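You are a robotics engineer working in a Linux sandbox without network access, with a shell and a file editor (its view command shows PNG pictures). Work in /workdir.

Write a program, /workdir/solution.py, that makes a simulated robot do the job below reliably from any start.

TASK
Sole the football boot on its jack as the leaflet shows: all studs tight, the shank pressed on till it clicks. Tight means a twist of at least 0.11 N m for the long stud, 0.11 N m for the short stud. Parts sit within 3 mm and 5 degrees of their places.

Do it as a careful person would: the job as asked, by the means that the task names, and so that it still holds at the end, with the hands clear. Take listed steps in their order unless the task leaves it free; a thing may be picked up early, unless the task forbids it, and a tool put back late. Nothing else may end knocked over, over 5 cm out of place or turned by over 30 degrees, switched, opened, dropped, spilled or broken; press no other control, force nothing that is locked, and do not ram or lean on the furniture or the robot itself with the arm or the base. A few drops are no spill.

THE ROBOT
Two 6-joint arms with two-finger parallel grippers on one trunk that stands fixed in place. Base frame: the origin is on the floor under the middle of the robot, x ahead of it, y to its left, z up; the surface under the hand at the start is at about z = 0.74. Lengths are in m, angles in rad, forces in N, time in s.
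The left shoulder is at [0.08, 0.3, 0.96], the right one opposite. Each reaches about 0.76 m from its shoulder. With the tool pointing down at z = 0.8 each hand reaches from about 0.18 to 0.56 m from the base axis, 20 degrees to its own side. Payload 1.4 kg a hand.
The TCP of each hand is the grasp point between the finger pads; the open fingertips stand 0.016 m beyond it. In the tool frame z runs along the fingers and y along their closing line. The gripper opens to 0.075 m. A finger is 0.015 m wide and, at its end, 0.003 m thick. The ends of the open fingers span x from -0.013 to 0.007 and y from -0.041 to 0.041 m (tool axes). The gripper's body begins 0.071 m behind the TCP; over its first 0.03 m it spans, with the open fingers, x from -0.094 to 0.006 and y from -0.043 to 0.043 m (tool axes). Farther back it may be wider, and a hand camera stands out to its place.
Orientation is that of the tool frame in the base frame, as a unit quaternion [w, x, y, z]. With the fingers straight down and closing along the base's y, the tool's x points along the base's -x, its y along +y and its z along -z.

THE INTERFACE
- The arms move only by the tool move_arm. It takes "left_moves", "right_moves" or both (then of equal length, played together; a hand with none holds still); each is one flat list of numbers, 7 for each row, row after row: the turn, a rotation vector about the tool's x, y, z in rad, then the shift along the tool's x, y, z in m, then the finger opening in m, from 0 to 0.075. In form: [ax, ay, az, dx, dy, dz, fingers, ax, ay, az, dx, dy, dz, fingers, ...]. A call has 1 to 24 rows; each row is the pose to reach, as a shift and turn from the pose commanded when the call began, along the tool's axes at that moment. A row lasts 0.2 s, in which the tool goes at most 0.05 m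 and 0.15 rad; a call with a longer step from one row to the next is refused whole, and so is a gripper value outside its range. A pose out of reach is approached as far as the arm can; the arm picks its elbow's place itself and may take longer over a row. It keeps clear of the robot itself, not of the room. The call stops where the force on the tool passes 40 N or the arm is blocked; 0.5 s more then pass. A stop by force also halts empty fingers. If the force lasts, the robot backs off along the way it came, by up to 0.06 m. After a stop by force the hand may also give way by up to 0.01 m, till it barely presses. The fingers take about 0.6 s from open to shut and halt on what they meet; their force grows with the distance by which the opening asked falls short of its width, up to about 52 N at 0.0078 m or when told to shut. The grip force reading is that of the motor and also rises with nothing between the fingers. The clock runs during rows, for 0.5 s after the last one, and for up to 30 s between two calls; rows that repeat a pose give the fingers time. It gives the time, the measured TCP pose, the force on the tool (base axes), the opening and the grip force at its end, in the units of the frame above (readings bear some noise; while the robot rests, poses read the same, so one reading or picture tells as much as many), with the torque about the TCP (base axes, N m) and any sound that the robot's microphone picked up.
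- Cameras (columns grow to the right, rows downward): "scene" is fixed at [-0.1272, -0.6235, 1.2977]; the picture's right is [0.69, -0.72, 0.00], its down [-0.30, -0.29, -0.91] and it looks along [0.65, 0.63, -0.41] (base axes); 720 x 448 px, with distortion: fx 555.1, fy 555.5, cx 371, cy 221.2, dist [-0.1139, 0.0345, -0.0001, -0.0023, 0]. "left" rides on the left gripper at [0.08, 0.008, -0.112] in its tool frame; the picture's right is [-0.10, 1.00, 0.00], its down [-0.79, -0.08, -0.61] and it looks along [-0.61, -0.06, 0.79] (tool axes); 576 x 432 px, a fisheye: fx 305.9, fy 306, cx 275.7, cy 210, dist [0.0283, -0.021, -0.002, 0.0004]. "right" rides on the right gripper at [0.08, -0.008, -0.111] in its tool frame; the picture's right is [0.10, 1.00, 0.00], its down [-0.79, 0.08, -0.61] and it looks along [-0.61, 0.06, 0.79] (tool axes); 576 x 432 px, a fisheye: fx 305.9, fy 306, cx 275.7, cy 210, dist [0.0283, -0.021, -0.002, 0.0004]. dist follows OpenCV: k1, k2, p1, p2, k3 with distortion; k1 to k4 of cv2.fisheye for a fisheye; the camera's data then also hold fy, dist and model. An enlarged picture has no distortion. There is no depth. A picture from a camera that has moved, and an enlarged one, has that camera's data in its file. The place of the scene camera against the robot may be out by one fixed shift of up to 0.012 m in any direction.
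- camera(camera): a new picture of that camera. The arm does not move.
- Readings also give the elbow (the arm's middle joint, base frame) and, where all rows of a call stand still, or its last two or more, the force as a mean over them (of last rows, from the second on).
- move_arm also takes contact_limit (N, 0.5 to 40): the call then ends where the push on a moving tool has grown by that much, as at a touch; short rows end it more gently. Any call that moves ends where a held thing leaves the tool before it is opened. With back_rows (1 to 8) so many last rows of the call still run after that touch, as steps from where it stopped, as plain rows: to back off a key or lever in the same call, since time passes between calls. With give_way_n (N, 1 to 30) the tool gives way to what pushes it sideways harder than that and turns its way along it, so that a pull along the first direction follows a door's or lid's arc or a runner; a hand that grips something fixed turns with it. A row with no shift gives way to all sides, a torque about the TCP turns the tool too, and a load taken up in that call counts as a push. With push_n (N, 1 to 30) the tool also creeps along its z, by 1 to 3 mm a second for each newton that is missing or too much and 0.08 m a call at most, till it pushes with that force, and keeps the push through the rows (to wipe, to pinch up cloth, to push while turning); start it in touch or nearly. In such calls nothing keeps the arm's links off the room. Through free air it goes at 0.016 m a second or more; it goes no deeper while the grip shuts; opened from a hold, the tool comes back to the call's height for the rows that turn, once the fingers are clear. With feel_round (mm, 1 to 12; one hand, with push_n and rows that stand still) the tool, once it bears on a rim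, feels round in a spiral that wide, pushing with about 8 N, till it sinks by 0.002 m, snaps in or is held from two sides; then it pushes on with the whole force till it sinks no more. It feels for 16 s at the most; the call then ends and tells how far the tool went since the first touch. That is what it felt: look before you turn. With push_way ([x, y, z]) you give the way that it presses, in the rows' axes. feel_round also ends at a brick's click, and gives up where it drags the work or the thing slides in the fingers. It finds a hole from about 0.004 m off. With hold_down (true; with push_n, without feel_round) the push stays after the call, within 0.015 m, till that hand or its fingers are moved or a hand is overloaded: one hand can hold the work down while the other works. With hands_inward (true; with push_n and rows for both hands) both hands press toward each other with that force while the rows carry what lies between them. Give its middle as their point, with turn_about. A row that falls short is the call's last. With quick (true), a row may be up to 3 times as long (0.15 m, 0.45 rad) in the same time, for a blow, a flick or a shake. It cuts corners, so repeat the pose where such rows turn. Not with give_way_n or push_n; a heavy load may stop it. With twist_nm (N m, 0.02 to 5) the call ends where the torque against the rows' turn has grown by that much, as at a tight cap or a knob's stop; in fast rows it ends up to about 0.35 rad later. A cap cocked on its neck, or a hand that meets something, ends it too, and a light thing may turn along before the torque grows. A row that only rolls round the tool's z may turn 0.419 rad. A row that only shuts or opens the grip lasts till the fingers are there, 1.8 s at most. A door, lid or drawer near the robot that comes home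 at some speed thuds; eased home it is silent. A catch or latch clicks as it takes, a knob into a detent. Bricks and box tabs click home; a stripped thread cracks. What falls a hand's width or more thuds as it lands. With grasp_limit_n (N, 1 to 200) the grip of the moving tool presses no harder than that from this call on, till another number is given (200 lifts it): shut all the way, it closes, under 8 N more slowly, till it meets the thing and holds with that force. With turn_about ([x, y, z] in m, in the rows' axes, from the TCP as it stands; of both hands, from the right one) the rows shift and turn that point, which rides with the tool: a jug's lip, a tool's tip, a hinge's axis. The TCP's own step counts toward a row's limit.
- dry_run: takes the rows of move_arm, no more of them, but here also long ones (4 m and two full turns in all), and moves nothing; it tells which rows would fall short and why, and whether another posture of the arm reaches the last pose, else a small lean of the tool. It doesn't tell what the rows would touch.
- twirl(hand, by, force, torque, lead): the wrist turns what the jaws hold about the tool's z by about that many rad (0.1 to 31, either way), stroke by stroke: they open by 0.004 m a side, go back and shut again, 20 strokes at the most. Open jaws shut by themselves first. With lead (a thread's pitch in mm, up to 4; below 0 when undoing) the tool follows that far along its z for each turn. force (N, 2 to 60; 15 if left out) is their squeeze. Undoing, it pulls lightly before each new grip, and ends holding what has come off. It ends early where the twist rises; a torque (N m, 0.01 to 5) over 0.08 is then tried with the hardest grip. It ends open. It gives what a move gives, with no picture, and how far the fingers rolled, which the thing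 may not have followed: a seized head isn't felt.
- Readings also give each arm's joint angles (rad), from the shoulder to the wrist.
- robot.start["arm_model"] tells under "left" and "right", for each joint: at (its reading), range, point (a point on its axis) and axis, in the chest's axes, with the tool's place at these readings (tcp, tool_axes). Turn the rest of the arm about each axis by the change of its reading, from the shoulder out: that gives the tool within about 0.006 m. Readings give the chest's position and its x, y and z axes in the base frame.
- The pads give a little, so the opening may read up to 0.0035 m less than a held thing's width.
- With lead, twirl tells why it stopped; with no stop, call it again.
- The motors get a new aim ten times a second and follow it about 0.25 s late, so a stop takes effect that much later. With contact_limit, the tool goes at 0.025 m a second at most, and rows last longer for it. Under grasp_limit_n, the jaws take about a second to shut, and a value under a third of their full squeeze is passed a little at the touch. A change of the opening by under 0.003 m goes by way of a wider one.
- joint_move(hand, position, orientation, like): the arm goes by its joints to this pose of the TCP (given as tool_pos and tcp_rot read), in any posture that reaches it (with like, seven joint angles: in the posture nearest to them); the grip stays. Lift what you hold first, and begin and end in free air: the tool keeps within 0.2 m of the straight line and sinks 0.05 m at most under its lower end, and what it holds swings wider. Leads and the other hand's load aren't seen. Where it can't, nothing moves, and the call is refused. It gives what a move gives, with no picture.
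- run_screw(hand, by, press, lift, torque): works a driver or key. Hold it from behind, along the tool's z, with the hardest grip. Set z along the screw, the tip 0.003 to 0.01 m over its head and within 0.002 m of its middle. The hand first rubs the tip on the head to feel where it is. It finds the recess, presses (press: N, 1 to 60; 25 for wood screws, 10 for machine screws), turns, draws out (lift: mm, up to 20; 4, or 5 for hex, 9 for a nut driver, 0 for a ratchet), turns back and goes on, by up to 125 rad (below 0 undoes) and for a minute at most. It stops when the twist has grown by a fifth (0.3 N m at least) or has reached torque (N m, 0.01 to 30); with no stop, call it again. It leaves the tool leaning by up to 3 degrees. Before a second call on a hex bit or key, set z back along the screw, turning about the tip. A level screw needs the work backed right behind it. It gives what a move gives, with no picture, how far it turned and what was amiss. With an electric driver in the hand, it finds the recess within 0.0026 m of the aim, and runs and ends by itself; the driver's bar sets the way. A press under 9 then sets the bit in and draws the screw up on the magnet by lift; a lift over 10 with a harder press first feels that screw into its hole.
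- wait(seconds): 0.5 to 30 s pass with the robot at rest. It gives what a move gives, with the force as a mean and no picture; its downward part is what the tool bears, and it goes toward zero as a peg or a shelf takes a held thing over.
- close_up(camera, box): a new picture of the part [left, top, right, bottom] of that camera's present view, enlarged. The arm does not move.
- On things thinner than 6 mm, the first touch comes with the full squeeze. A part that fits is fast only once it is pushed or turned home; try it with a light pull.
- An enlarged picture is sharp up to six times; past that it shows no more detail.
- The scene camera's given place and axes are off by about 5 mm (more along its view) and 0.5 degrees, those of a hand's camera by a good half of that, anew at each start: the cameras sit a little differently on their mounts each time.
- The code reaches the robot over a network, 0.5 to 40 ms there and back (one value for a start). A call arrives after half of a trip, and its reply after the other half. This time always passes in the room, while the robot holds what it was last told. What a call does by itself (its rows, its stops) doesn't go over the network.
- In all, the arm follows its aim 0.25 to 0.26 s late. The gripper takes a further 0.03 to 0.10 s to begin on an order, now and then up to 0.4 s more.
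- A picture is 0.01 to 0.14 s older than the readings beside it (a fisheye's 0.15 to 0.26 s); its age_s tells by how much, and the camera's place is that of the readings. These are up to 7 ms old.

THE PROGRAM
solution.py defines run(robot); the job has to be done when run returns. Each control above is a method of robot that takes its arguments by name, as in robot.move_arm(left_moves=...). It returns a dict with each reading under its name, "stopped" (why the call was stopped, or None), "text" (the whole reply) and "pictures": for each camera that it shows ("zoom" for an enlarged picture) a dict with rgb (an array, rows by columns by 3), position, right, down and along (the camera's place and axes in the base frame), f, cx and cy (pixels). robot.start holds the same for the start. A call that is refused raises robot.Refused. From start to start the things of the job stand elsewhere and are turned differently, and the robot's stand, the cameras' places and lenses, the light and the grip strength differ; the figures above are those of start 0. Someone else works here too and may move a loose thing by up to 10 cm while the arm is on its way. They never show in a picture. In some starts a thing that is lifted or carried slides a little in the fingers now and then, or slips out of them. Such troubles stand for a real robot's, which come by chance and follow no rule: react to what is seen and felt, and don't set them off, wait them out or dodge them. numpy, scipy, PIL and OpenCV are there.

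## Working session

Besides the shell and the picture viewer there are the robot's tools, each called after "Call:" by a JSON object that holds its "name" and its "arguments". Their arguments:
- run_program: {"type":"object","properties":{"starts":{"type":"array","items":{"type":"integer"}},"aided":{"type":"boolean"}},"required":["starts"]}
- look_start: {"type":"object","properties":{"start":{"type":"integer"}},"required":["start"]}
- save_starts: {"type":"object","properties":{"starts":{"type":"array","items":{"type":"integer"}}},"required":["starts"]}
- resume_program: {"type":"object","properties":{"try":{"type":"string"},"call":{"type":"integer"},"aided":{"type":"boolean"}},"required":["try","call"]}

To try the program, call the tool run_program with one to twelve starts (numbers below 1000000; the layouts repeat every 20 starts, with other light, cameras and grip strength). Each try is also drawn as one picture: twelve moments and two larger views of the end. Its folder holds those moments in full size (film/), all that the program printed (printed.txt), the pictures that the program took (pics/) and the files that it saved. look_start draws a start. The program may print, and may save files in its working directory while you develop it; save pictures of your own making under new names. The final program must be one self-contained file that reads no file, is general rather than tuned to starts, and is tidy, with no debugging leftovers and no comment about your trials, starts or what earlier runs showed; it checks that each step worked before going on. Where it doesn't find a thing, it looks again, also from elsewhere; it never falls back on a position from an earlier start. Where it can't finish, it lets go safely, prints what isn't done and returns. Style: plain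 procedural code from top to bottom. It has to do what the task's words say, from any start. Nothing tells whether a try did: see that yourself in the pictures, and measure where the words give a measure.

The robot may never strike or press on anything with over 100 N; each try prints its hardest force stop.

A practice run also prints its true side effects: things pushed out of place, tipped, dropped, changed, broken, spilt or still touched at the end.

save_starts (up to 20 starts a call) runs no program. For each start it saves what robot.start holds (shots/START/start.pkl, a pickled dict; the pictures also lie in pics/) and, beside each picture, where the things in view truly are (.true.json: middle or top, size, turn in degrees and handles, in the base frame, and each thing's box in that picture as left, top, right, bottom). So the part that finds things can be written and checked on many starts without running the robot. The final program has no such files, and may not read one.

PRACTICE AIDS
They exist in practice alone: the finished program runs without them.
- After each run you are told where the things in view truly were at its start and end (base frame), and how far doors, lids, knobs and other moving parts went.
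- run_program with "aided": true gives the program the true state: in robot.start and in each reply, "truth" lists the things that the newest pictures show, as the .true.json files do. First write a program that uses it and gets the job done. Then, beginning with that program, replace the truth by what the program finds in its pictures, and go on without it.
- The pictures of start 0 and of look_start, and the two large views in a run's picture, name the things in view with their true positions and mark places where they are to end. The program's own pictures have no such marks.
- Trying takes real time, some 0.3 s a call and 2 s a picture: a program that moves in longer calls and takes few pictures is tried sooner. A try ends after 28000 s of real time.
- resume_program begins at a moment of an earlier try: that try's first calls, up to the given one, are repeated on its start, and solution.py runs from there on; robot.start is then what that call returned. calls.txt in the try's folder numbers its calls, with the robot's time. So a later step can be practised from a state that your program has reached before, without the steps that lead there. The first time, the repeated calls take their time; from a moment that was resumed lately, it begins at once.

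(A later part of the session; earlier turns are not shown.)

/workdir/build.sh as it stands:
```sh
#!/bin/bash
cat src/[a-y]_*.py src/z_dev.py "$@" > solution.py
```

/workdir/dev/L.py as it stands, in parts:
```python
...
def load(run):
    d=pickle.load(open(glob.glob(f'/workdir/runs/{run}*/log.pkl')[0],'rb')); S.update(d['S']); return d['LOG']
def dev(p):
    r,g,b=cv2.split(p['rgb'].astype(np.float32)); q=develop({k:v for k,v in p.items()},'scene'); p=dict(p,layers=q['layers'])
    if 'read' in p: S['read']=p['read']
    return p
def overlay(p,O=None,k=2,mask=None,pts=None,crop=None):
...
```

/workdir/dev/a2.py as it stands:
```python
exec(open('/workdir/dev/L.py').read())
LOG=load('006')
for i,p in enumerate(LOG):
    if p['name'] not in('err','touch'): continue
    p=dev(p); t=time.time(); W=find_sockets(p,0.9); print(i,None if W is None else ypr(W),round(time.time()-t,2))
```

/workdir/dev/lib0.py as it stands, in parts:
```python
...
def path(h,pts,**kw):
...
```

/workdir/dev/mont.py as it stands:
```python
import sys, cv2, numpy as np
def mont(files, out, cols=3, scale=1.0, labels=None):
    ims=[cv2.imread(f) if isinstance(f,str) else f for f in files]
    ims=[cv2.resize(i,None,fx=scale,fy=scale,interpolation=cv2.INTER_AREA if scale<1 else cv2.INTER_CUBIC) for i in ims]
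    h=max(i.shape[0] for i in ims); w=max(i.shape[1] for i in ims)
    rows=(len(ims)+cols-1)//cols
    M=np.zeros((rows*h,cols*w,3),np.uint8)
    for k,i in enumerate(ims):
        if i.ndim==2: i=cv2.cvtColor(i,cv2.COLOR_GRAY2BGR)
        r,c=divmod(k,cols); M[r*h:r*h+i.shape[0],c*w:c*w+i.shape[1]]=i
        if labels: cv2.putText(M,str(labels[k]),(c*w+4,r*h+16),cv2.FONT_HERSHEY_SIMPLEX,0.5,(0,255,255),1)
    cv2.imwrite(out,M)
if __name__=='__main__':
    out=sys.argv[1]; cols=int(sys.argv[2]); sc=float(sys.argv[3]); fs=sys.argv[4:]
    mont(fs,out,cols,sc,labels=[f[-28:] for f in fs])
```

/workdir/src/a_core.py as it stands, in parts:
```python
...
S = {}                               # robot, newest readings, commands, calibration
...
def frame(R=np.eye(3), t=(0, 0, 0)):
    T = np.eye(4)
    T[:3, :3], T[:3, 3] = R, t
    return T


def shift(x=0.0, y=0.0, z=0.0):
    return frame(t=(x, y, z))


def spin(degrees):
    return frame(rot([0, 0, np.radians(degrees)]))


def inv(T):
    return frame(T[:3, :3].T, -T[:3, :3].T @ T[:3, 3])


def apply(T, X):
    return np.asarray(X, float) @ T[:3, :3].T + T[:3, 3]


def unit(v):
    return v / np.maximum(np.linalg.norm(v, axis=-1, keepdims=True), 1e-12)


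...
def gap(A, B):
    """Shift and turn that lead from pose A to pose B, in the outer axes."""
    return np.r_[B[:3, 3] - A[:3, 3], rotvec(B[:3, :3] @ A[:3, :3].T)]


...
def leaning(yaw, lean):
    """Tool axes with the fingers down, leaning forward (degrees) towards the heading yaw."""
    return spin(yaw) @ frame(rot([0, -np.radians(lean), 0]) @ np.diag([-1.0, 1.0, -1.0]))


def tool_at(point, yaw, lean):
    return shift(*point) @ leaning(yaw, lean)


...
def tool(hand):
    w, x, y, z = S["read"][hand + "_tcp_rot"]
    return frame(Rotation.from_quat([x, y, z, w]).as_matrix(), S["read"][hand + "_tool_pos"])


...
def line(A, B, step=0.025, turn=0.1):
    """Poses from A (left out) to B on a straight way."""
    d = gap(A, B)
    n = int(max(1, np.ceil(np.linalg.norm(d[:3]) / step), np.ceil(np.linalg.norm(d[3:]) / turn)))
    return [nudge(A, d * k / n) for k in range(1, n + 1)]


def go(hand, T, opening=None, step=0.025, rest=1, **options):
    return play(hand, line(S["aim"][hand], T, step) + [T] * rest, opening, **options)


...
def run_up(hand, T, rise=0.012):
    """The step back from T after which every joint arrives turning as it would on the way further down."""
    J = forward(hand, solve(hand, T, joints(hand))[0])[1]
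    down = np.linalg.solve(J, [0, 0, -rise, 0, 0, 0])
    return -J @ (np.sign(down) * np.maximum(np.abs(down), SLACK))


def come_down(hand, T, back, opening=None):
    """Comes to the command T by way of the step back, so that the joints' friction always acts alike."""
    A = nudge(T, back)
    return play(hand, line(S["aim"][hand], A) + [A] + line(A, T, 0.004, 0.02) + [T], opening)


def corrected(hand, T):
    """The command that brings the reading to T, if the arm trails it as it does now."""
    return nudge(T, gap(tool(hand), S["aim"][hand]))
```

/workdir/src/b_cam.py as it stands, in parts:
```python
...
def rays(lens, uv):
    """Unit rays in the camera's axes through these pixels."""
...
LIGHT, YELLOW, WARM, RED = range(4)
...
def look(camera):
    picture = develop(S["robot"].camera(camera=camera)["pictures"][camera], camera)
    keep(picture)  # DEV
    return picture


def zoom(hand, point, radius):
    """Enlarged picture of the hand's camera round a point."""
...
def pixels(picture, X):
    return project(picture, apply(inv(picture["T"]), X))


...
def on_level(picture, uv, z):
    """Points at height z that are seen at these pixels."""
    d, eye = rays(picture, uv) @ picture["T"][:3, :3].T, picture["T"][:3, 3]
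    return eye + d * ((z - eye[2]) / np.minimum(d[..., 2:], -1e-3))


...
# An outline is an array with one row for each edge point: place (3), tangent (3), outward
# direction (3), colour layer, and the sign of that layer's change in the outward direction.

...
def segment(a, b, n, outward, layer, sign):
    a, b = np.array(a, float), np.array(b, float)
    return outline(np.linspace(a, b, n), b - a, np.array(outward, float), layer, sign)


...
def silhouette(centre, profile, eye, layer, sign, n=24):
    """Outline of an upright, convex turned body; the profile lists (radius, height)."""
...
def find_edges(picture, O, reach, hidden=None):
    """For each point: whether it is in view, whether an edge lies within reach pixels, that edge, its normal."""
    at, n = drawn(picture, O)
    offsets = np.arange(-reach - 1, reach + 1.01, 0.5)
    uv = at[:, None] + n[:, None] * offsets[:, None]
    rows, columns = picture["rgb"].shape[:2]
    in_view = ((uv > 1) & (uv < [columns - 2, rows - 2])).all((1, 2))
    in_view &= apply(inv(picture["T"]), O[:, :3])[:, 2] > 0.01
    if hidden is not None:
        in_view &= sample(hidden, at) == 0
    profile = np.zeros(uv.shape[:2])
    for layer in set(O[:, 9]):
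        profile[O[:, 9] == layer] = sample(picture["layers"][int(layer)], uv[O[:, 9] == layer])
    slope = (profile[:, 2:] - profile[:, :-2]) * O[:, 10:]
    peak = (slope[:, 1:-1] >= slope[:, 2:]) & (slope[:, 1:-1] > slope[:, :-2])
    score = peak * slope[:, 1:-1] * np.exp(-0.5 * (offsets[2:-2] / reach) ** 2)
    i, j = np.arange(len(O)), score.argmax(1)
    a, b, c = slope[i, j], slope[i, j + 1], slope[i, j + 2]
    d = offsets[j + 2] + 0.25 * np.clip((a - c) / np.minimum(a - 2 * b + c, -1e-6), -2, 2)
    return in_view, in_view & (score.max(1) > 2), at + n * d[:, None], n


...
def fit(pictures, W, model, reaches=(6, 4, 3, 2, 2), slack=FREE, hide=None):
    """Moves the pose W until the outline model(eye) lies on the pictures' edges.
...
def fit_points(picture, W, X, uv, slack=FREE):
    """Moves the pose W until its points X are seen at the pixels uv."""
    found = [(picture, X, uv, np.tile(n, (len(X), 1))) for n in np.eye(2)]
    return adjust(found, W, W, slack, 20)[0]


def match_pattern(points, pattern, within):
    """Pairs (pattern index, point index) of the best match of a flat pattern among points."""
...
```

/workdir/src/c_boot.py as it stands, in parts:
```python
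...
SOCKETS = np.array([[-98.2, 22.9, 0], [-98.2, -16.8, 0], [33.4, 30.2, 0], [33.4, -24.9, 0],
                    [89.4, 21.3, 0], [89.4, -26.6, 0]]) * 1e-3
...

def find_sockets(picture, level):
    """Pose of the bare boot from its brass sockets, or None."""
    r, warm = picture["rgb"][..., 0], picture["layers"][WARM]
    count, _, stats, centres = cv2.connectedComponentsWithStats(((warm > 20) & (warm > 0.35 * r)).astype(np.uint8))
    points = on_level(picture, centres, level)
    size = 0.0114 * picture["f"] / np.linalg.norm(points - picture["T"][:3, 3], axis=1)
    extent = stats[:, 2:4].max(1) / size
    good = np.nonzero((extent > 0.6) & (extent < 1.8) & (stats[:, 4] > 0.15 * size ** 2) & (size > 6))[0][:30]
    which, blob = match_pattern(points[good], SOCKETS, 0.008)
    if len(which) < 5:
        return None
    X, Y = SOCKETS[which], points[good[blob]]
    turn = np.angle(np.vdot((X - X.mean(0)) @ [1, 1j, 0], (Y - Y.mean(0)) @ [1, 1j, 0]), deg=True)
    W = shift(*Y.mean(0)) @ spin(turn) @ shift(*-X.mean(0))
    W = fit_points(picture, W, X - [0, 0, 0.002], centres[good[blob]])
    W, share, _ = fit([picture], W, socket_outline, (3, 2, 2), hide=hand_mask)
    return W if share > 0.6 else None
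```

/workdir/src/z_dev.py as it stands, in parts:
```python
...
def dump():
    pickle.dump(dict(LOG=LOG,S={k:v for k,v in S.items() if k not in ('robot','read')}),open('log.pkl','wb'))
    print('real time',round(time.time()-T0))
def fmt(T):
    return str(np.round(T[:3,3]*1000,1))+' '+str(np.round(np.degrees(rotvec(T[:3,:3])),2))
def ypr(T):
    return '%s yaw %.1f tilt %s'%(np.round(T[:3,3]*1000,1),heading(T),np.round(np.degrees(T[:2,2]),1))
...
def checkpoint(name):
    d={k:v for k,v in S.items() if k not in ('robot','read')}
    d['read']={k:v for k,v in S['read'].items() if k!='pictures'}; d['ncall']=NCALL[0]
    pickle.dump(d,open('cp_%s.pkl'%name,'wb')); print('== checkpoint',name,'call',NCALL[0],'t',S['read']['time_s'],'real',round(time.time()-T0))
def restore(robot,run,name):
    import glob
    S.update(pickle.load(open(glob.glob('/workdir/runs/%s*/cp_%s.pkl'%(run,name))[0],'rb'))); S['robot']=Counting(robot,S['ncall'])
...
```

View /workdir/dev/m1.png

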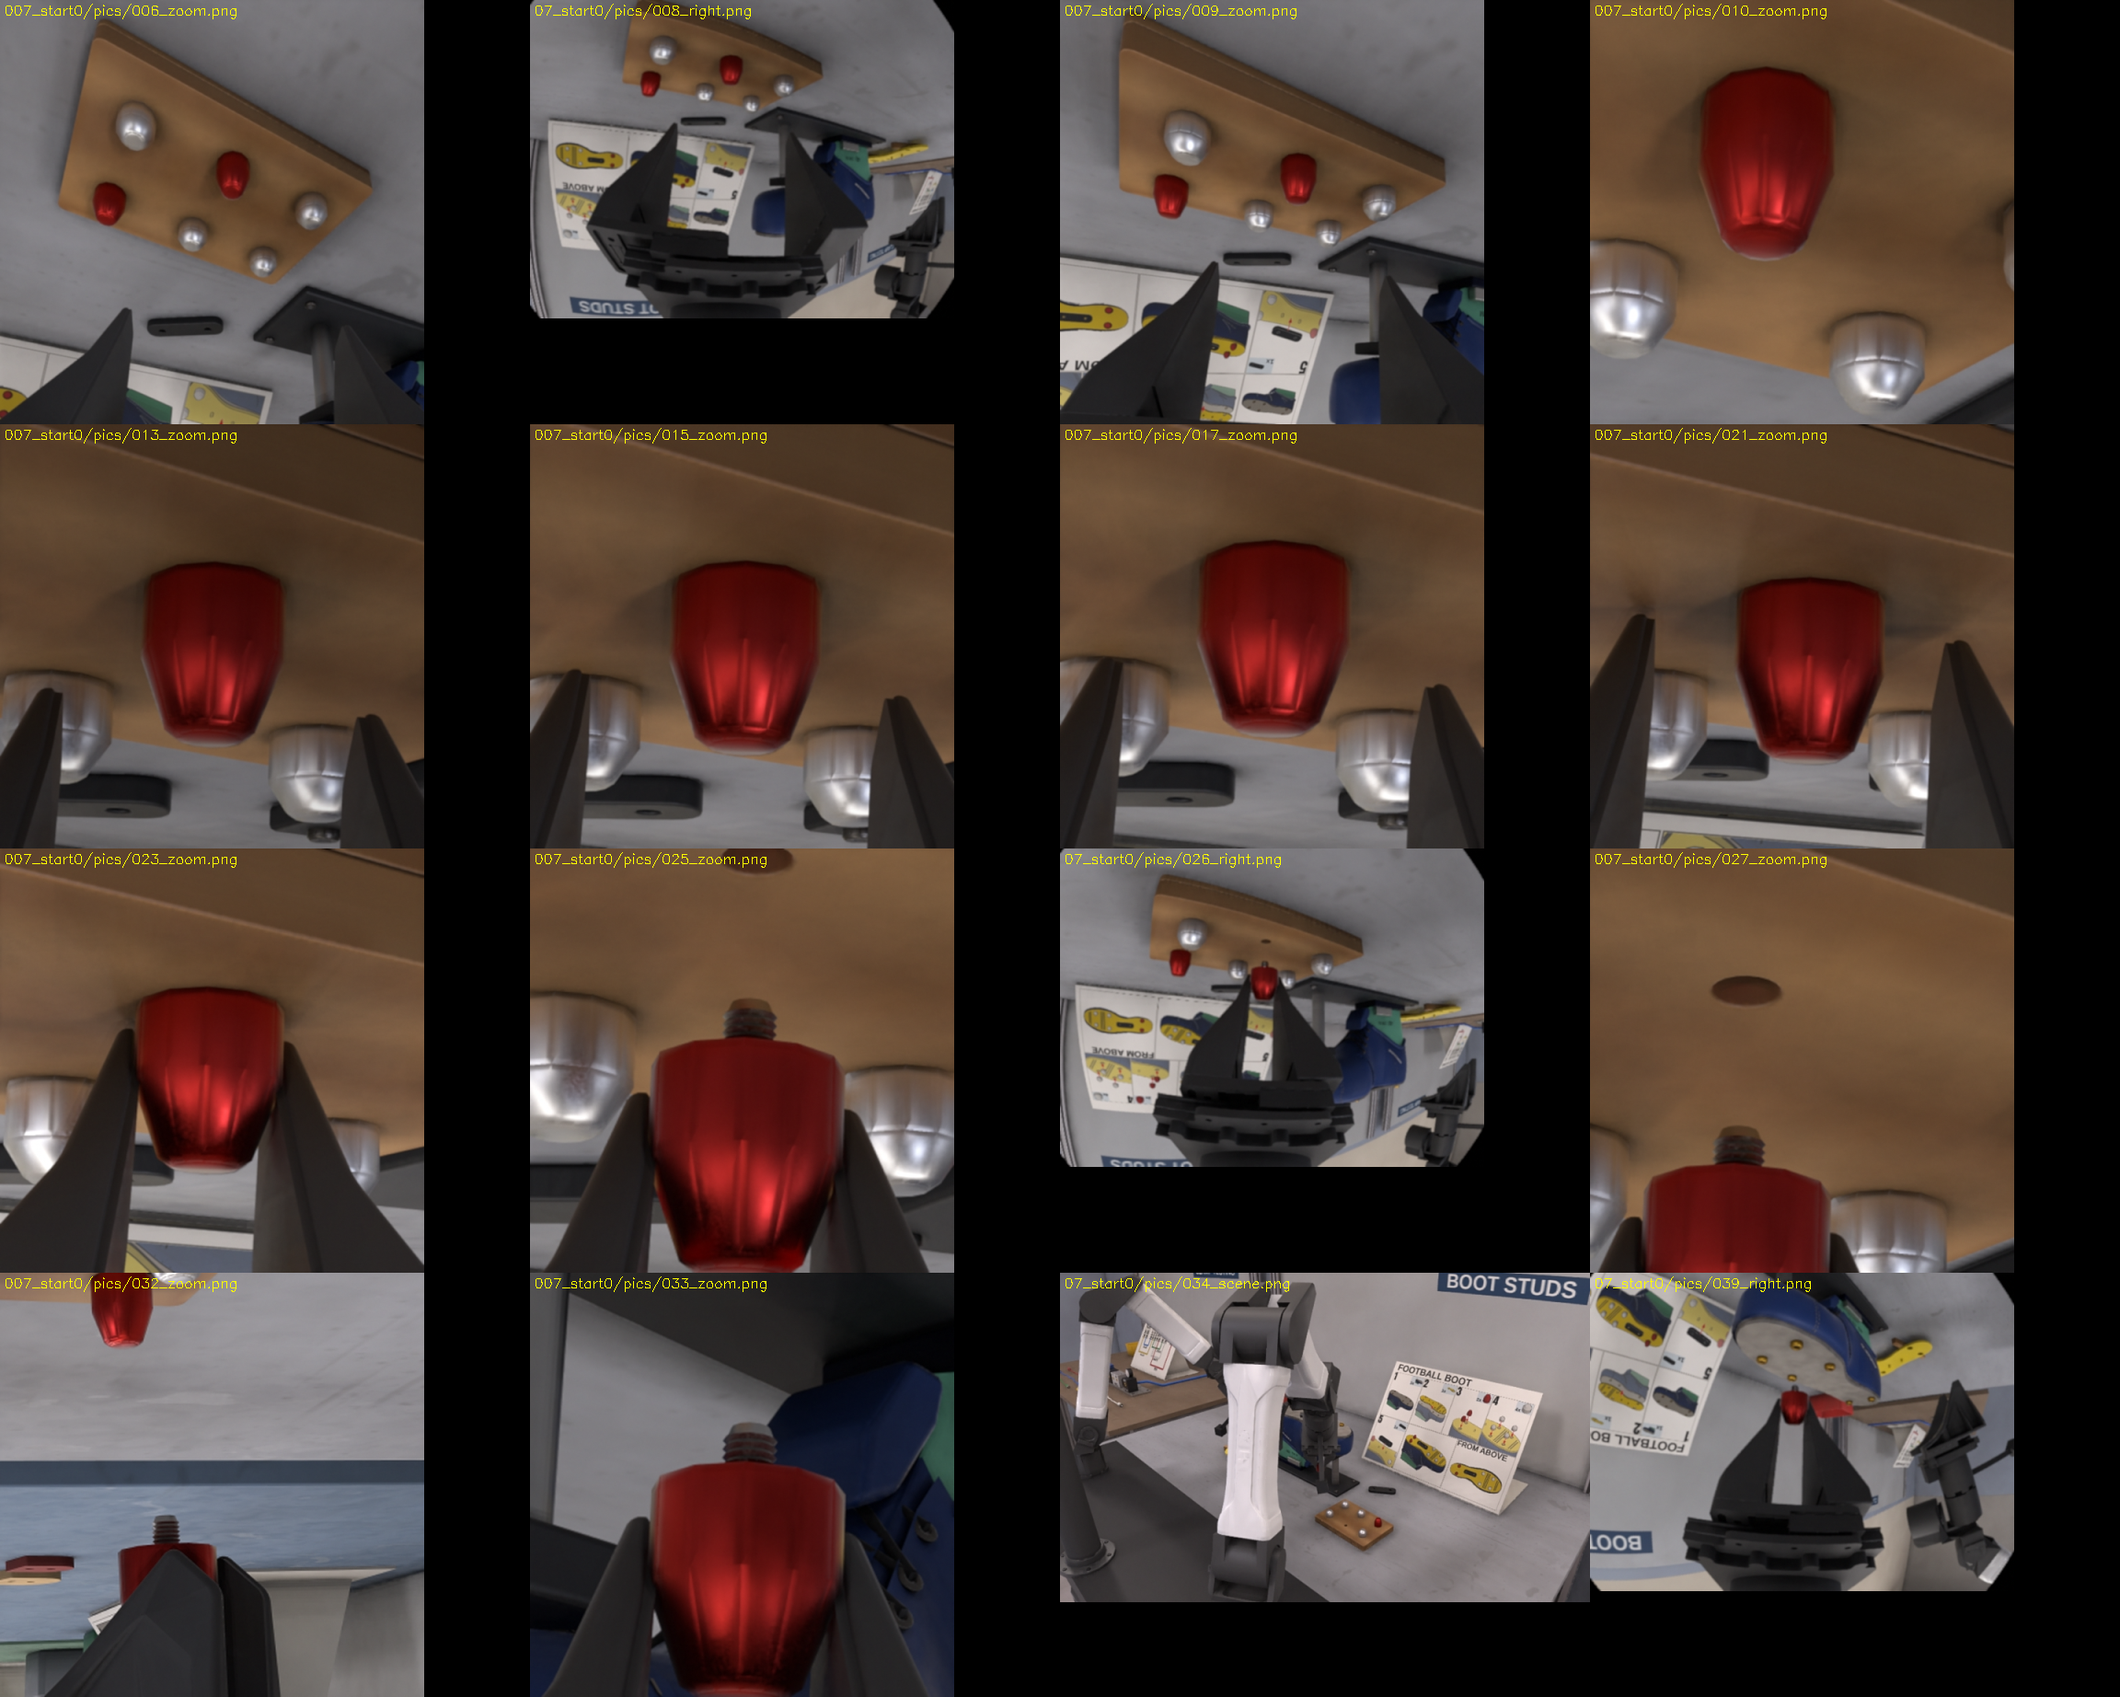

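```bash
cd /workdir && cat > dev/a3.py <<'EOF'
exec(open('/workdir/dev/L.py').read())
from scipy.optimize import least_squares
LOG=load('007')
for i,p in enumerate(LOG): print(i,p['name'],p['camera'],round(p['f']),end=' | ')
def rect(p,P,half=.016,step=.00005):
    # side view through the vertical plane at P facing the camera
    e=p['T'][:3,3]; v=P-e; a=unit(np.cross(v,[0,0,1]))
    g=np.arange(-half,half,step); X=P+g[None,:,None]*a+(-g+.006)[:,None,None]*np.array([0,0,1])
    uv=pixels(p,X).astype(np.float32)
    im=cv2.remap(p['rgb'][:,:,::-1],uv[...,0],uv[...,1],cv2.INTER_CUBIC)
    im=(255*(im/255.)**.7).astype(np.uint8)
    for k in range(-16,17,2):
        x=int((k*1e-3+half)/step); cv2.line(im,(x,0),(x,8),(255,255,0)); cv2.putText(im,str(k),(x-6,20),0,.35,(255,255,0))
        y=int((half-k*1e-3)/step); cv2.line(im,(0,y),(8,y),(255,255,0)); cv2.putText(im,str(k+6),(10,y+4),0,.35,(255,255,0))
    print('elev',np.degrees(np.arcsin(-unit(v)[2])),'dist',np.linalg.norm(v))
    return im
LONG=np.array([(8.9,0),(8.9,9),(5.3,18),(4,19)])*1e-3
ims=[]
for i in (9,11,12):
    p=dev(LOG[i]); m=(p['layers'][RED]>0.55*p['rgb'][...,0])&(p['layers'][RED]>20)
    n,_,st,c=cv2.connectedComponentsWithStats(m.astype(np.uint8)); k=1+st[1:,4].argmax()
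    d=rays(p,c[k]); dist=.0178*p['f']/st[k,2]; Q=apply(p['T'],d*dist)-[0,0,.008]
    W,sh,cov=fit([p],shift(*Q),lambda eye:silhouette(np.zeros(3),LONG,eye,RED,-1,40),slack=(.02,.02,.02,1e-5,1e-5,1e-5),hide=hand_mask)
    print(ypr(W),sh); ims.append(rect(p,W[:3,3]))
p=dev(LOG[15]); print(p['camera'])
ims.append(cv2.resize(p['rgb'][300:520,110:330,::-1],(640,640),interpolation=cv2.INTER_CUBIC))
mont(ims[::2]+ims[3:],'dev/m1.png',3)
EOF
python3 dev/a3.py
```

```text
0  left 306 | 1  right 306 | 2 holder right 306 | 3 holder right 562 | 4 holder right 306 | 5 holder right 445 | 6 holder right 1626 | 7 holder right 1636 | 8 holder right 1640 | 9 holder right 1679 | 10 holder right 1614 | 11 holder right 1616 | 12 held right 2107 | 13 held right 306 | 14 held right 2034 | 15 held left 2149 | 16 held right 2107 | 17 held scene 555 | 18 boot right 306 | [ 422.3 -149.3  741.7] yaw 0.0 tilt [ 0. -0.] 0.8
elev 24.012703976480985 dist 0.1517276769929303
[ 426.2 -148.1  742.8] yaw -0.0 tilt [ 0. -0.] 0.6176470588235294
elev 19.501574423954835 dist 0.14962963340058583
[ 417.7 -151.4  766.2] yaw -0.0 tilt [-0. -0.] 0.8333333333333334
elev 20.736973641078833 dist 0.14675809681453772
left
```

View /workdir/dev/m1.png

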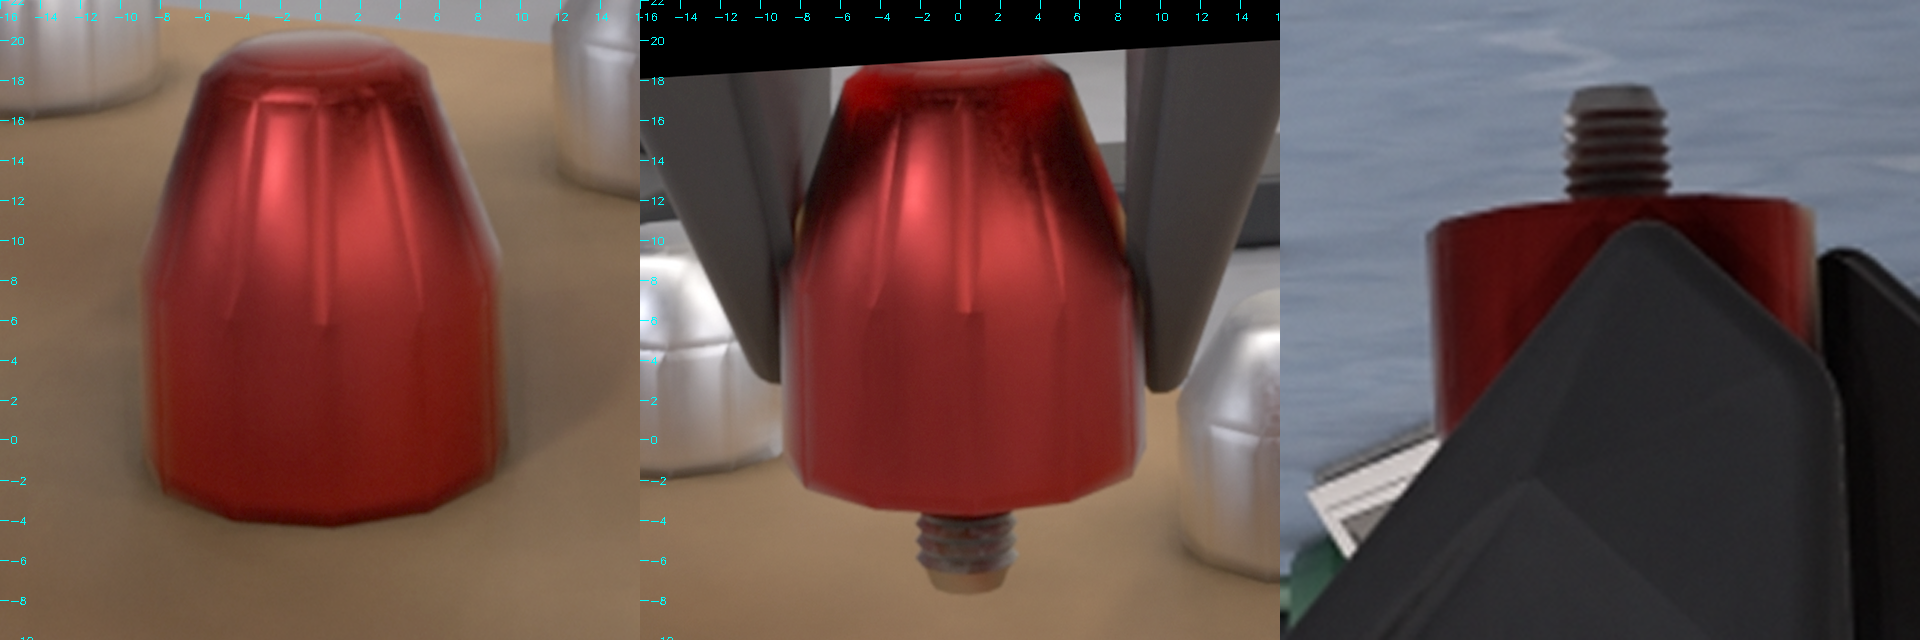

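```bash
cd /workdir && python3 - <<'EOF'
s=open('src/b_cam.py').read()
s=s.replace("    slope = (profile[:, 2:] - profile[:, :-2]) * O[:, 10:]\n","    slope = profile[:, 2:] - profile[:, :-2]\n    slope = np.where(O[:, 10:] == 0, np.abs(slope), slope * O[:, 10:])\n")
s=s.replace("and the sign of that layer's change in the outward direction.","and the sign of that layer's outward change (0: either).")
open('src/b_cam.py','w').write(s)
EOF
cat > dev/a4.py <<'EOF'
exec(open('/workdir/dev/L.py').read())
LOG=load('007'); p=dev(LOG[18])
r, warm = p["rgb"][..., 0], p["layers"][WARM]
m=((warm > 20) & (warm > 0.35 * r))
W=shift(.538,.087,.90)@spin(-90)
mont([overlay(p,None,3,mask=m,pts=pixels(p,apply(W,SOCKETS)),crop=(np.array([300,100]),(130,100))),overlay(p,None,3,crop=(np.array([300,100]),(130,100)))],'dev/m1.png',2)
print(p['rgb'][90,240:260])
EOF
python3 dev/a4.py
```

```text
[[128 121 114]
 [128 121 113]
 [128 120 114]
 [127 121 114]
 [126 120 114]
 [126 119 113]
 [127 120 113]
 [126 119 112]
 [124 117 110]
 [124 116 110]
 [124 116 110]
 [123 115 109]
 [123 115 109]
 [122 115 109]
 [123 116 110]
 [124 116 110]
 [124 116 110]
 [123 115 109]
 [121 114 108]
 [122 115 109]]
```

View /workdir/dev/m1.png

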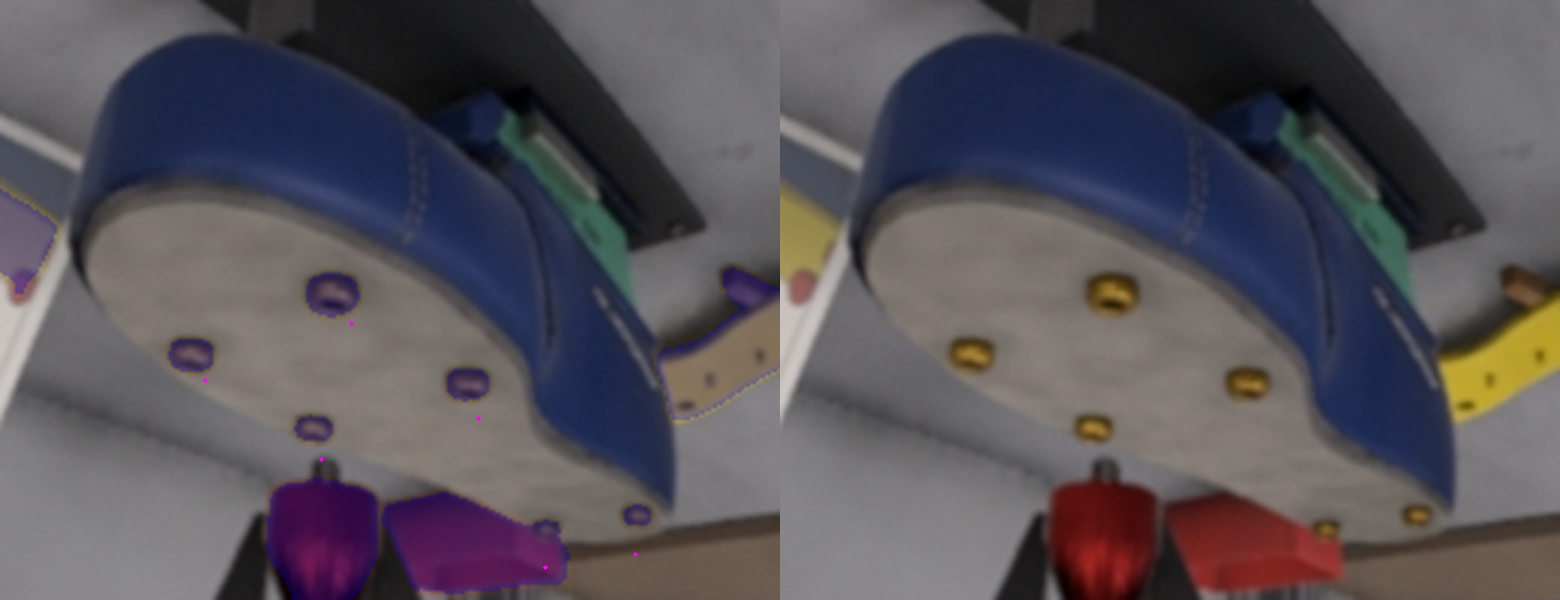

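```bash
cd /workdir && python3 - <<'EOF'
s=open('src/c_boot.py').read()
s=s[:s.index('def find_sockets')]
s+='''def placed(X, Y):
    """Level pose that brings the points X near the points Y."""
    turn = np.angle(np.vdot((X - X.mean(0)) @ [1, 1j, 0], (Y - Y.mean(0)) @ [1, 1j, 0]), deg=True)
    return shift(*Y.mean(0)) @ spin(turn) @ shift(*-X.mean(0))


def find_sockets(picture, level):
    """Pose of the bare boot from its brass sockets, or None."""
    brass = picture["layers"][YELLOW] > np.maximum(12, 0.24 * picture["rgb"][..., 0])
    _, _, stats, centres = cv2.connectedComponentsWithStats(brass.astype(np.uint8))
    size = 0.0114 * picture["f"] / np.linalg.norm(on_level(picture, centres, level) - picture["T"][:3, 3], axis=1)
    extent = stats[:, 2:4].max(1) / size
    centres = centres[(extent > 0.5) & (extent < 1.8) & (stats[:, 4] > 0.12 * size ** 2) & (size > 6)][:30]
    for z in level + np.array([0, -0.012, 0.012, -0.024, 0.024]):
        points = on_level(picture, centres, z)
        which, blob = match_pattern(points, SOCKETS, 0.009)
        if len(which) >= 5:
            W = fit_points(picture, placed(SOCKETS[which], points[blob]), SOCKETS[which] - [0, 0, 0.002], centres[blob])
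            W, share, _ = fit([picture], W, socket_outline, (3, 2, 2), hide=hand_mask)
            if share > 0.6:
                return W
    return None
'''
open('src/c_boot.py','w').write(s)
EOF
cat > dev/a4.py <<'EOF'
exec(open('/workdir/dev/L.py').read())
LOG=load('007'); p=dev(LOG[18]); print(ypr(find_sockets(p,.905)))
EOF
python3 dev/a4.py; python3 dev/a2.py | grep -c None
cat > dev/e5.py <<'EOF'
CORNER=np.array([0.006,0,0.0157])
def corner_at(P,yaw,lean): return tool_at(P,yaw,lean)@shift(*-CORNER)
LONG=np.array([(8.85,0),(8.85,9),(5.5,17.8),(4.2,19)])*1e-3
def stud_outline(eye):
    O=[silhouette(np.zeros(3),LONG,eye,RED,-1,48)]
    a=unit(np.cross(eye,[0,0,1]))
    for s in (-1,1):
        O.append(segment(s*a*.00885+[0,0,.0005],s*a*.00885+[0,0,.0085],5,s*a,RED,-1))
        O.append(segment(s*a*.0084+[0,0,.0102],s*a*.0059+[0,0,.0168],5,s*a,RED,-1))
    return np.vstack(O)
def see_stud(hand,W,slack=(.005,.005,.005,.05,.05,1e-5)):
    p=zoom(hand,apply(W,[0,0,.005]),.025)
    W,sh,cov=fit([p],W,stud_outline,slack=slack)
    print(' stud',hand,ypr(W),round(sh,2),np.round(np.sqrt(np.diag(cov))[:5]*1000,2))
    return W
def see_boot(hand,W):
    p=zoom(hand,apply(W,[.045,0,0]),.07)
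    W,sh,cov=fit([p],W,socket_outline,(8,6,4,3,2,2),hide=hand_mask)
    print(' boot',hand,ypr(W),round(sh,2),np.round(np.sqrt(np.diag(cov))[:5]*1000,2))
    return W
def run(robot):
    restore(robot,'007','boot'); h='right'; yaw=70; lean=40
    W=find_sockets(look(h),.905); print(ypr(W))
    G=inv(tool(h))@shift(*apply(tool(h),[.0068,0,.018]))   # stud frame in tool
    G=frame(inv(leaning(0,40))[:3,:3],[.0068,0,.018])
    G=inv(tool(h))@see_stud(h,tool(h)@G); print('G',fmt(G))
    def goal(W,z): return W@shift(*SOCKETS[5])@shift(z=z)@spin(yaw+90)@inv(G)
    go(h,goal(W,.04))
    go('left',tool_at((.455,.12,.975),-66,45)); WL=find_sockets(look('left'),.905); print('left',WL is None or ypr(WL))
    W=find_sockets(look(h),.9); print(ypr(W))
    T=goal(W,.010); back=run_up(h,T)
    come_down(h,T,back)
    for k in range(3):
        W=see_boot(h,W); T=goal(W,.009); print('miss',np.round(gap(T,tool(h))*1000,1))
        zoom('left',apply(WL,SOCKETS[5]),.02)
        if k<2: come_down(h,corrected(h,T),back)
    see_stud(h,tool(h)@G)
    checkpoint('hover')
    for k in range(5):
        go(h,W@shift(z=-.002)@inv(W)@S['aim'][h]); print(np.round(apply(inv(W@shift(*SOCKETS[5])),(tool(h)@G)[:3,3])*1000,1))
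        zoom('left',apply(WL,SOCKETS[5]),.02); zoom(h,apply(W,SOCKETS[5]),.02)
    S['W']=W; S['G']=G; S['WL']=WL
    checkpoint('in')
    dump()
EOF
./build.sh dev/e5.py; tail -3 runs/007_start0/calls.txt
```

```text
4
33 29.2 s move_arm
34 30.7 s move_arm
35 30.7 s cameraTraceback (most recent call last):
  File "/workdir/dev/a4.py", line 2, in <module>
    LOG=load('007'); p=dev(LOG[18]); print(ypr(find_sockets(p,.905)))
                                           ~~~^^^^^^^^^^^^^^^^^^^^^^
  File "<string>", line 527, in ypr
TypeError: 'NoneType' object is not subscriptable
```

```bash
cd /workdir && cat > dev/a4.py <<'EOF'
exec(open('/workdir/dev/L.py').read())
LOG=load('007'); picture=dev(LOG[18]); level=.905
brass = picture["layers"][YELLOW] > np.maximum(12, 0.24 * picture["rgb"][..., 0])
_, _, stats, centres = cv2.connectedComponentsWithStats(brass.astype(np.uint8))
size = 0.0114 * picture["f"] / np.linalg.norm(on_level(picture, centres, level) - picture["T"][:3, 3], axis=1)
for s,c,z in zip(stats,centres,size):
    if 200<c[0]<420 and c[1]<200: print(s,c,z)
extent = stats[:, 2:4].max(1) / size
centres = centres[(extent > 0.5) & (extent < 1.8) & (stats[:, 4] > 0.12 * size ** 2) & (size > 6)][:30]
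print(centres)
for z in level + np.array([0, -0.012, 0.012, -0.024, 0.024]):
    points = on_level(picture, centres, z)
    which, blob = match_pattern(points, SOCKETS, 0.009); print(which,blob)
    if len(which) >= 5:
        W = fit_points(picture, placed(SOCKETS[which], points[blob]), SOCKETS[which] - [0, 0, 0.002], centres[blob]); print(ypr(W))
        W, share, _ = fit([picture], W, socket_outline, (3, 2, 2), hide=hand_mask); print(ypr(W),share)
EOF
python3 dev/a4.py
```

```text
[272  91  17  14 194] [280.21649485  97.6185567 ] 18.446322830774392
[227 113  14  11 129] [233.36434109 117.82945736] 16.146465833476963
[319 123  14  10 119] [325.3697479  127.41176471] 15.82481951192541
[269 139  12   8  83] [274.20481928 142.46987952] 14.134869032158212
[378 169   9   6  47] [381.91489362 171.36170213] 11.424267931063913
[348 174   8   5  35] [351.6        175.97142857] 11.00212870108098
[[280.21649485  97.6185567 ]
 [233.36434109 117.82945736]
 [325.3697479  127.41176471]
 [274.20481928 142.46987952]
 [381.91489362 171.36170213]
 [351.6        175.97142857]]
[2 3 4 5] [3 2 1 0]
[0 1 2 3 4 5] [5 4 3 2 1 0]
[537.1  81.9 892.4] yaw -88.6 tilt [0.8 2.6]
[539.9  84.7 891.6] yaw -88.9 tilt [0.3 2.4] 0.48484848484848486
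[0 1 2] [0 1 4]
[0 1 2 3 4 5] [5 4 3 2 1 0]
[537.5  82.4 892.1] yaw -88.6 tilt [0.8 2.5]
[539.9  84.5 891.7] yaw -89.0 tilt [0.4 2.4] 0.4962121212121212
[0 1 2] [0 1 4]
```

```bash
cd /workdir && sed -i 's/if share > 0.6:/if share > 0.4:/' src/c_boot.py && ./build.sh dev/e5.py
```

```text
(no output)
```

Call:
{"name": "resume_program", "arguments": {"try": "007_start0", "call": 35}}

```text
start 0: the program crashed; ended at 38 s after 8 calls; force stops 0; side effects: fb stud0 is still touched; picture: runs/008_start0/film.png
truly, at the start (base frame, m): sole plate middle [0.556, 0.372, 0.761], turned 24.0 degrees; long stud middle [0.414, -0.147, 0.76], turned -93.0 degrees; long stud middle [0.461, -0.2, 0.76], turned -93.0 degrees; short stud middle [0.417, -0.097, 0.758], turned -93.0 degrees; short stud middle [0.411, -0.197, 0.758], turned -93.0 degrees; short stud middle [0.467, -0.1, 0.758], turned -93.0 degrees; short stud middle [0.464, -0.15, 0.758], turned -93.0 degrees; shank middle [0.595, -0.109, 0.744], turned -58.0 degrees; stud holder middle [0.439, -0.149, 0.747], turned -93.0 degrees; plate rest middle [0.552, 0.373, 0.747], turned 24.0 degrees; football boot middle [0.538, 0.087, 0.833], turned -90.0 degrees; leaflet middle [0.788, -0.168, 0.873], turned -91.0 degrees
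truly, at the end (base frame, m): sole plate middle [0.556, 0.372, 0.761], turned 24.0 degrees; long stud middle [0.507, -0.009, 0.931], turned -44.0 degrees; long stud middle [0.461, -0.199, 0.76], turned -93.0 degrees; short stud middle [0.415, -0.097, 0.758], turned -93.0 degrees; short stud middle [0.411, -0.197, 0.758], turned -92.0 degrees; short stud middle [0.465, -0.1, 0.758], turned -93.0 degrees; short stud middle [0.463, -0.15, 0.758], turned -92.0 degrees; shank middle [0.595, -0.109, 0.744], turned -58.0 degrees; football boot middle [0.538, 0.087, 0.833], turned -90.0 degrees; stud holder middle [0.438, -0.149, 0.747], turned -92.0 degrees; leaflet middle [0.788, -0.168, 0.873], turned -91.0 degrees; plate rest middle [0.552, 0.373, 0.747], turned 24.0 degrees
[539.9  84.5 891.8] yaw -89.0 tilt [0.3 2.4]
 stud right [490.  -31.3 956.5] yaw 45.0 tilt [-0.7 -0. ] 0.57 [ 0.58  0.09  0.21 14.25 20.94]
G [ 7.7 -0.2 19.2] [  -0.17 -140.39   -0.47]
r t=32.6 err [-1.2  0.7  1.5] lag [-4  6 -6  2 -5 -2] F [-7.4, -2.5, -2.7] T [0.02, -0.1, -0.03] w 0.016 51.7
l t=35.3 err [-0.2  2.3 -0.7] lag [  2   6  -9   5 -10  -5] F [-3.9, 1.2, -2.2] T [-0.01, -0.02, -0.04] w 0.075 0.1
left True
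[539.7  82.8 897.4] yaw -88.7 tilt [0.3 1.8]
r t=37.7 err [-0.2  0.9  5.5] lag [-3  8  5 -5 -5 -2] F [-0.7, 0.7, 1.2] T [-0.03, 0.01, -0.01] w 0.016 52.7
 boot right [539.6  82.6 897.7] yaw -88.7 tilt [0.6 1.9] 0.88 [0.33 0.16 0.15 2.25 1.17]
miss [ -0.3   1.1   5.9   3.  -14.2  -1.1]
Traceback (most recent call last):
  File "solution.py", line 579, in run
    zoom('left',apply(WL,SOCKETS[5]),.02)
                ~~~~~^^^^^^^^^^^^^^^
  File "solution.py", line 44, in apply
    return np.asarray(X, float) @ T[:3, :3].T + T[:3, 3]
                                  ~^^^^^^^^
TypeError: 'NoneType' object is not subscriptable
```

```bash
cd /workdir && sed -i "s/WL=find_sockets(look('left'),.905); print('left',WL is None or ypr(WL))/WL=find_sockets(look('left'),.905); print('left',WL is None or ypr(WL)); WL=shift(.539,.085,.91)@spin(-89) if WL is None else WL/" dev/e5.py && ./build.sh dev/e5.py
```

```text
(no output)
```

Call:
{"name": "resume_program", "arguments": {"try": "007_start0", "call": 35}}

```text
start 0: the program ran to its end; ended at 48 s after 31 calls; force stops 0; side effects: fb stud0 is still touched; picture: runs/009_start0/film.png
truly, at the start (base frame, m): sole plate middle [0.556, 0.372, 0.761], turned 24.0 degrees; long stud middle [0.414, -0.147, 0.76], turned -93.0 degrees; long stud middle [0.461, -0.2, 0.76], turned -93.0 degrees; short stud middle [0.417, -0.097, 0.758], turned -93.0 degrees; short stud middle [0.411, -0.197, 0.758], turned -93.0 degrees; short stud middle [0.467, -0.1, 0.758], turned -93.0 degrees; short stud middle [0.464, -0.15, 0.758], turned -93.0 degrees; shank middle [0.595, -0.109, 0.744], turned -58.0 degrees; stud holder middle [0.439, -0.149, 0.747], turned -93.0 degrees; plate rest middle [0.552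, 0.373, 0.747], turned 24.0 degrees; football boot middle [0.538, 0.087, 0.833], turned -90.0 degrees; leaflet middle [0.788, -0.168, 0.873], turned -91.0 degrees
truly, at the end (base frame, m): sole plate middle [0.556, 0.372, 0.761], turned 24.0 degrees; long stud middle [0.507, -0.01, 0.915], turned -44.0 degrees; long stud middle [0.461, -0.199, 0.76], turned -93.0 degrees; short stud middle [0.415, -0.097, 0.758], turned -93.0 degrees; short stud middle [0.411, -0.197, 0.758], turned -92.0 degrees; short stud middle [0.465, -0.1, 0.758], turned -93.0 degrees; short stud middle [0.463, -0.15, 0.758], turned -92.0 degrees; shank middle [0.595, -0.109, 0.744], turned -58.0 degrees; football boot middle [0.538, 0.087, 0.833], turned -90.0 degrees; stud holder middle [0.438, -0.149, 0.747], turned -92.0 degrees; leaflet middle [0.788, -0.168, 0.873], turned -91.0 degrees; plate rest middle [0.552, 0.373, 0.747], turned 24.0 degrees
[539.6  84.3 892.1] yaw -88.9 tilt [0.4 2.4]
 stud right [489.5 -31.6 956.7] yaw 45.0 tilt [-0.4 -0.1] 0.6 [ 0.55  0.08  0.2  10.82 21.33]
G [ 8.  -0.1 18.7] [  -0.07 -140.26   -0.2 ]
r t=32.5 err [-2.3 -0.4  1.2] lag [ -2  13 -18   6  -2  -5] F [-2.8, -1.2, -0.9] T [-0.01, -0.06, -0.01] w 0.0161 52.1
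l t=35.2 err [-2.   2.6 -0.8] lag [  1  13 -19  10 -12 -11] F [-0.8, 0.4, -0.5] T [0.03, 0.04, 0.01] w 0.075 0.0
left True
[540.2  83.6 897.5] yaw -88.8 tilt [0.  1.7]
r t=37.8 err [ 0.2 -1.   4.2] lag [ 4 12 -8  4  9  5] F [0.1, -0.1, 0.6] T [-0.04, 0.02, 0.05] w 0.0161 51.8
 boot right [537.4  85.3 897.9] yaw -88.4 tilt [0.7 1.9] 0.9 [0.33 0.16 0.14 2.18 1.14]
miss [  2.   -2.5   4.3  12.6 -18.6  -3.1]
r t=40.5 err [ 0.3 -0.6  4.6] lag [ 1  7  4 -6  1  3] F [-1.2, -0.7, 0.6] T [0.0, 0.0, 0.02] w 0.0161 51.8
 boot right [537.9  85.1 897.8] yaw -88.8 tilt [0.7 2.1] 0.89 [0.34 0.18 0.16 2.32 1.24]
miss [ 0.3  0.3  0.2 -3.5  0.6  5.4]
r t=43.1 err [ 0.4 -0.8  4.1] lag [ 3  7  2 -4  6  6] F [-1.2, -0.5, -1.1] T [0.03, 0.01, 0.0] w 0.0161 52.4
 boot right [537.6  85.3 898. ] yaw -88.4 tilt [0.6 1.9] 0.87 [0.35 0.19 0.16 2.38 1.24]
miss [-0.1 -0.3 -0.4  0.6  2.3 -4. ]
 stud right [513.5  -5.7 910.1] yaw 71.3 tilt [0.9 1.5] 0.65 [ 0.56  0.08  0.19 10.52 22.14]
== checkpoint hover call 51 t 43.1 real 43
r t=44.1 err [ 0.6 -0.8  5.6] lag [  3   6   9 -10   6   6] F [1.0, -0.7, 1.0] T [0.02, 0.04, -0.01] w 0.0161 51.8
[ 0.2 -0.   8. ]
r t=45.1 err [ 0.4 -0.9  4.6] lag [ 3 10 -2  0  5  3] F [0.1, -0.3, 1.0] T [0.0, 0.01, 0.02] w 0.0161 51.7
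[ 0.3 -0.2  5. ]
r t=46.0 err [-0.1 -0.8  4.7] lag [ 2  7  5 -9  5  5] F [0.6, -0.2, 1.2] T [-0.06, -0.02, 0.01] w 0.016 51.9
[ 0.3 -0.7  3.1]
r t=47.0 err [ 0.1 -0.8  4.7] lag [ 3  6  6 -9  5  5] F [0.2, -0.2, 0.9] T [-0.02, 0.02, -0.01] w 0.016 52.1
[ 0.2 -0.5  1.1]
r t=47.9 err [ 0.  -0.9  4.4] lag [ 3  6  5 -8  7  5] F [-0.1, 0.5, 0.8] T [-0.01, 0.05, 0.0] w 0.016 52.1
[ 0.3 -0.6 -1.2]
== checkpoint in call 66 t 47.9 real 68
real time 68
```

```bash
cd /workdir && ls runs/009_start0/pics/*.png | wc -l; python3 - <<'EOF'
import glob,sys
sys.path.insert(0,'dev')
from mont import mont
f=sorted(glob.glob('runs/009_start0/pics/*.png'))
f=[x for x in f if '000_' not in x]
print(f)
sel=[f[2]]+f[-13:-10]+f[-10::2][:4]+f[-9::2][:4]
mont(sel,'dev/m1.png',4,.7,labels=[x[-14:] for x in sel])
EOF
```

```text
22
['runs/009_start0/pics/041_right.png', 'runs/009_start0/pics/042_right.png', 'runs/009_start0/pics/043_zoom.png', 'runs/009_start0/pics/046_left.png', 'runs/009_start0/pics/047_right.png', 'runs/009_start0/pics/050_zoom.png', 'runs/009_start0/pics/051_zoom.png', 'runs/009_start0/pics/053_zoom.png', 'runs/009_start0/pics/054_zoom.png', 'runs/009_start0/pics/057_zoom.png', 'runs/009_start0/pics/058_zoom.png', 'runs/009_start0/pics/059_zoom.png', 'runs/009_start0/pics/061_zoom.png', 'runs/009_start0/pics/062_zoom.png', 'runs/009_start0/pics/064_zoom.png', 'runs/009_start0/pics/065_zoom.png', 'runs/009_start0/pics/067_zoom.png', 'runs/009_start0/pics/068_zoom.png', 'runs/009_start0/pics/070_zoom.png', 'runs/009_start0/pics/071_zoom.png', 'runs/009_start0/pics/073_zoom.png', 'runs/009_start0/pics/074_zoom.png']
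```

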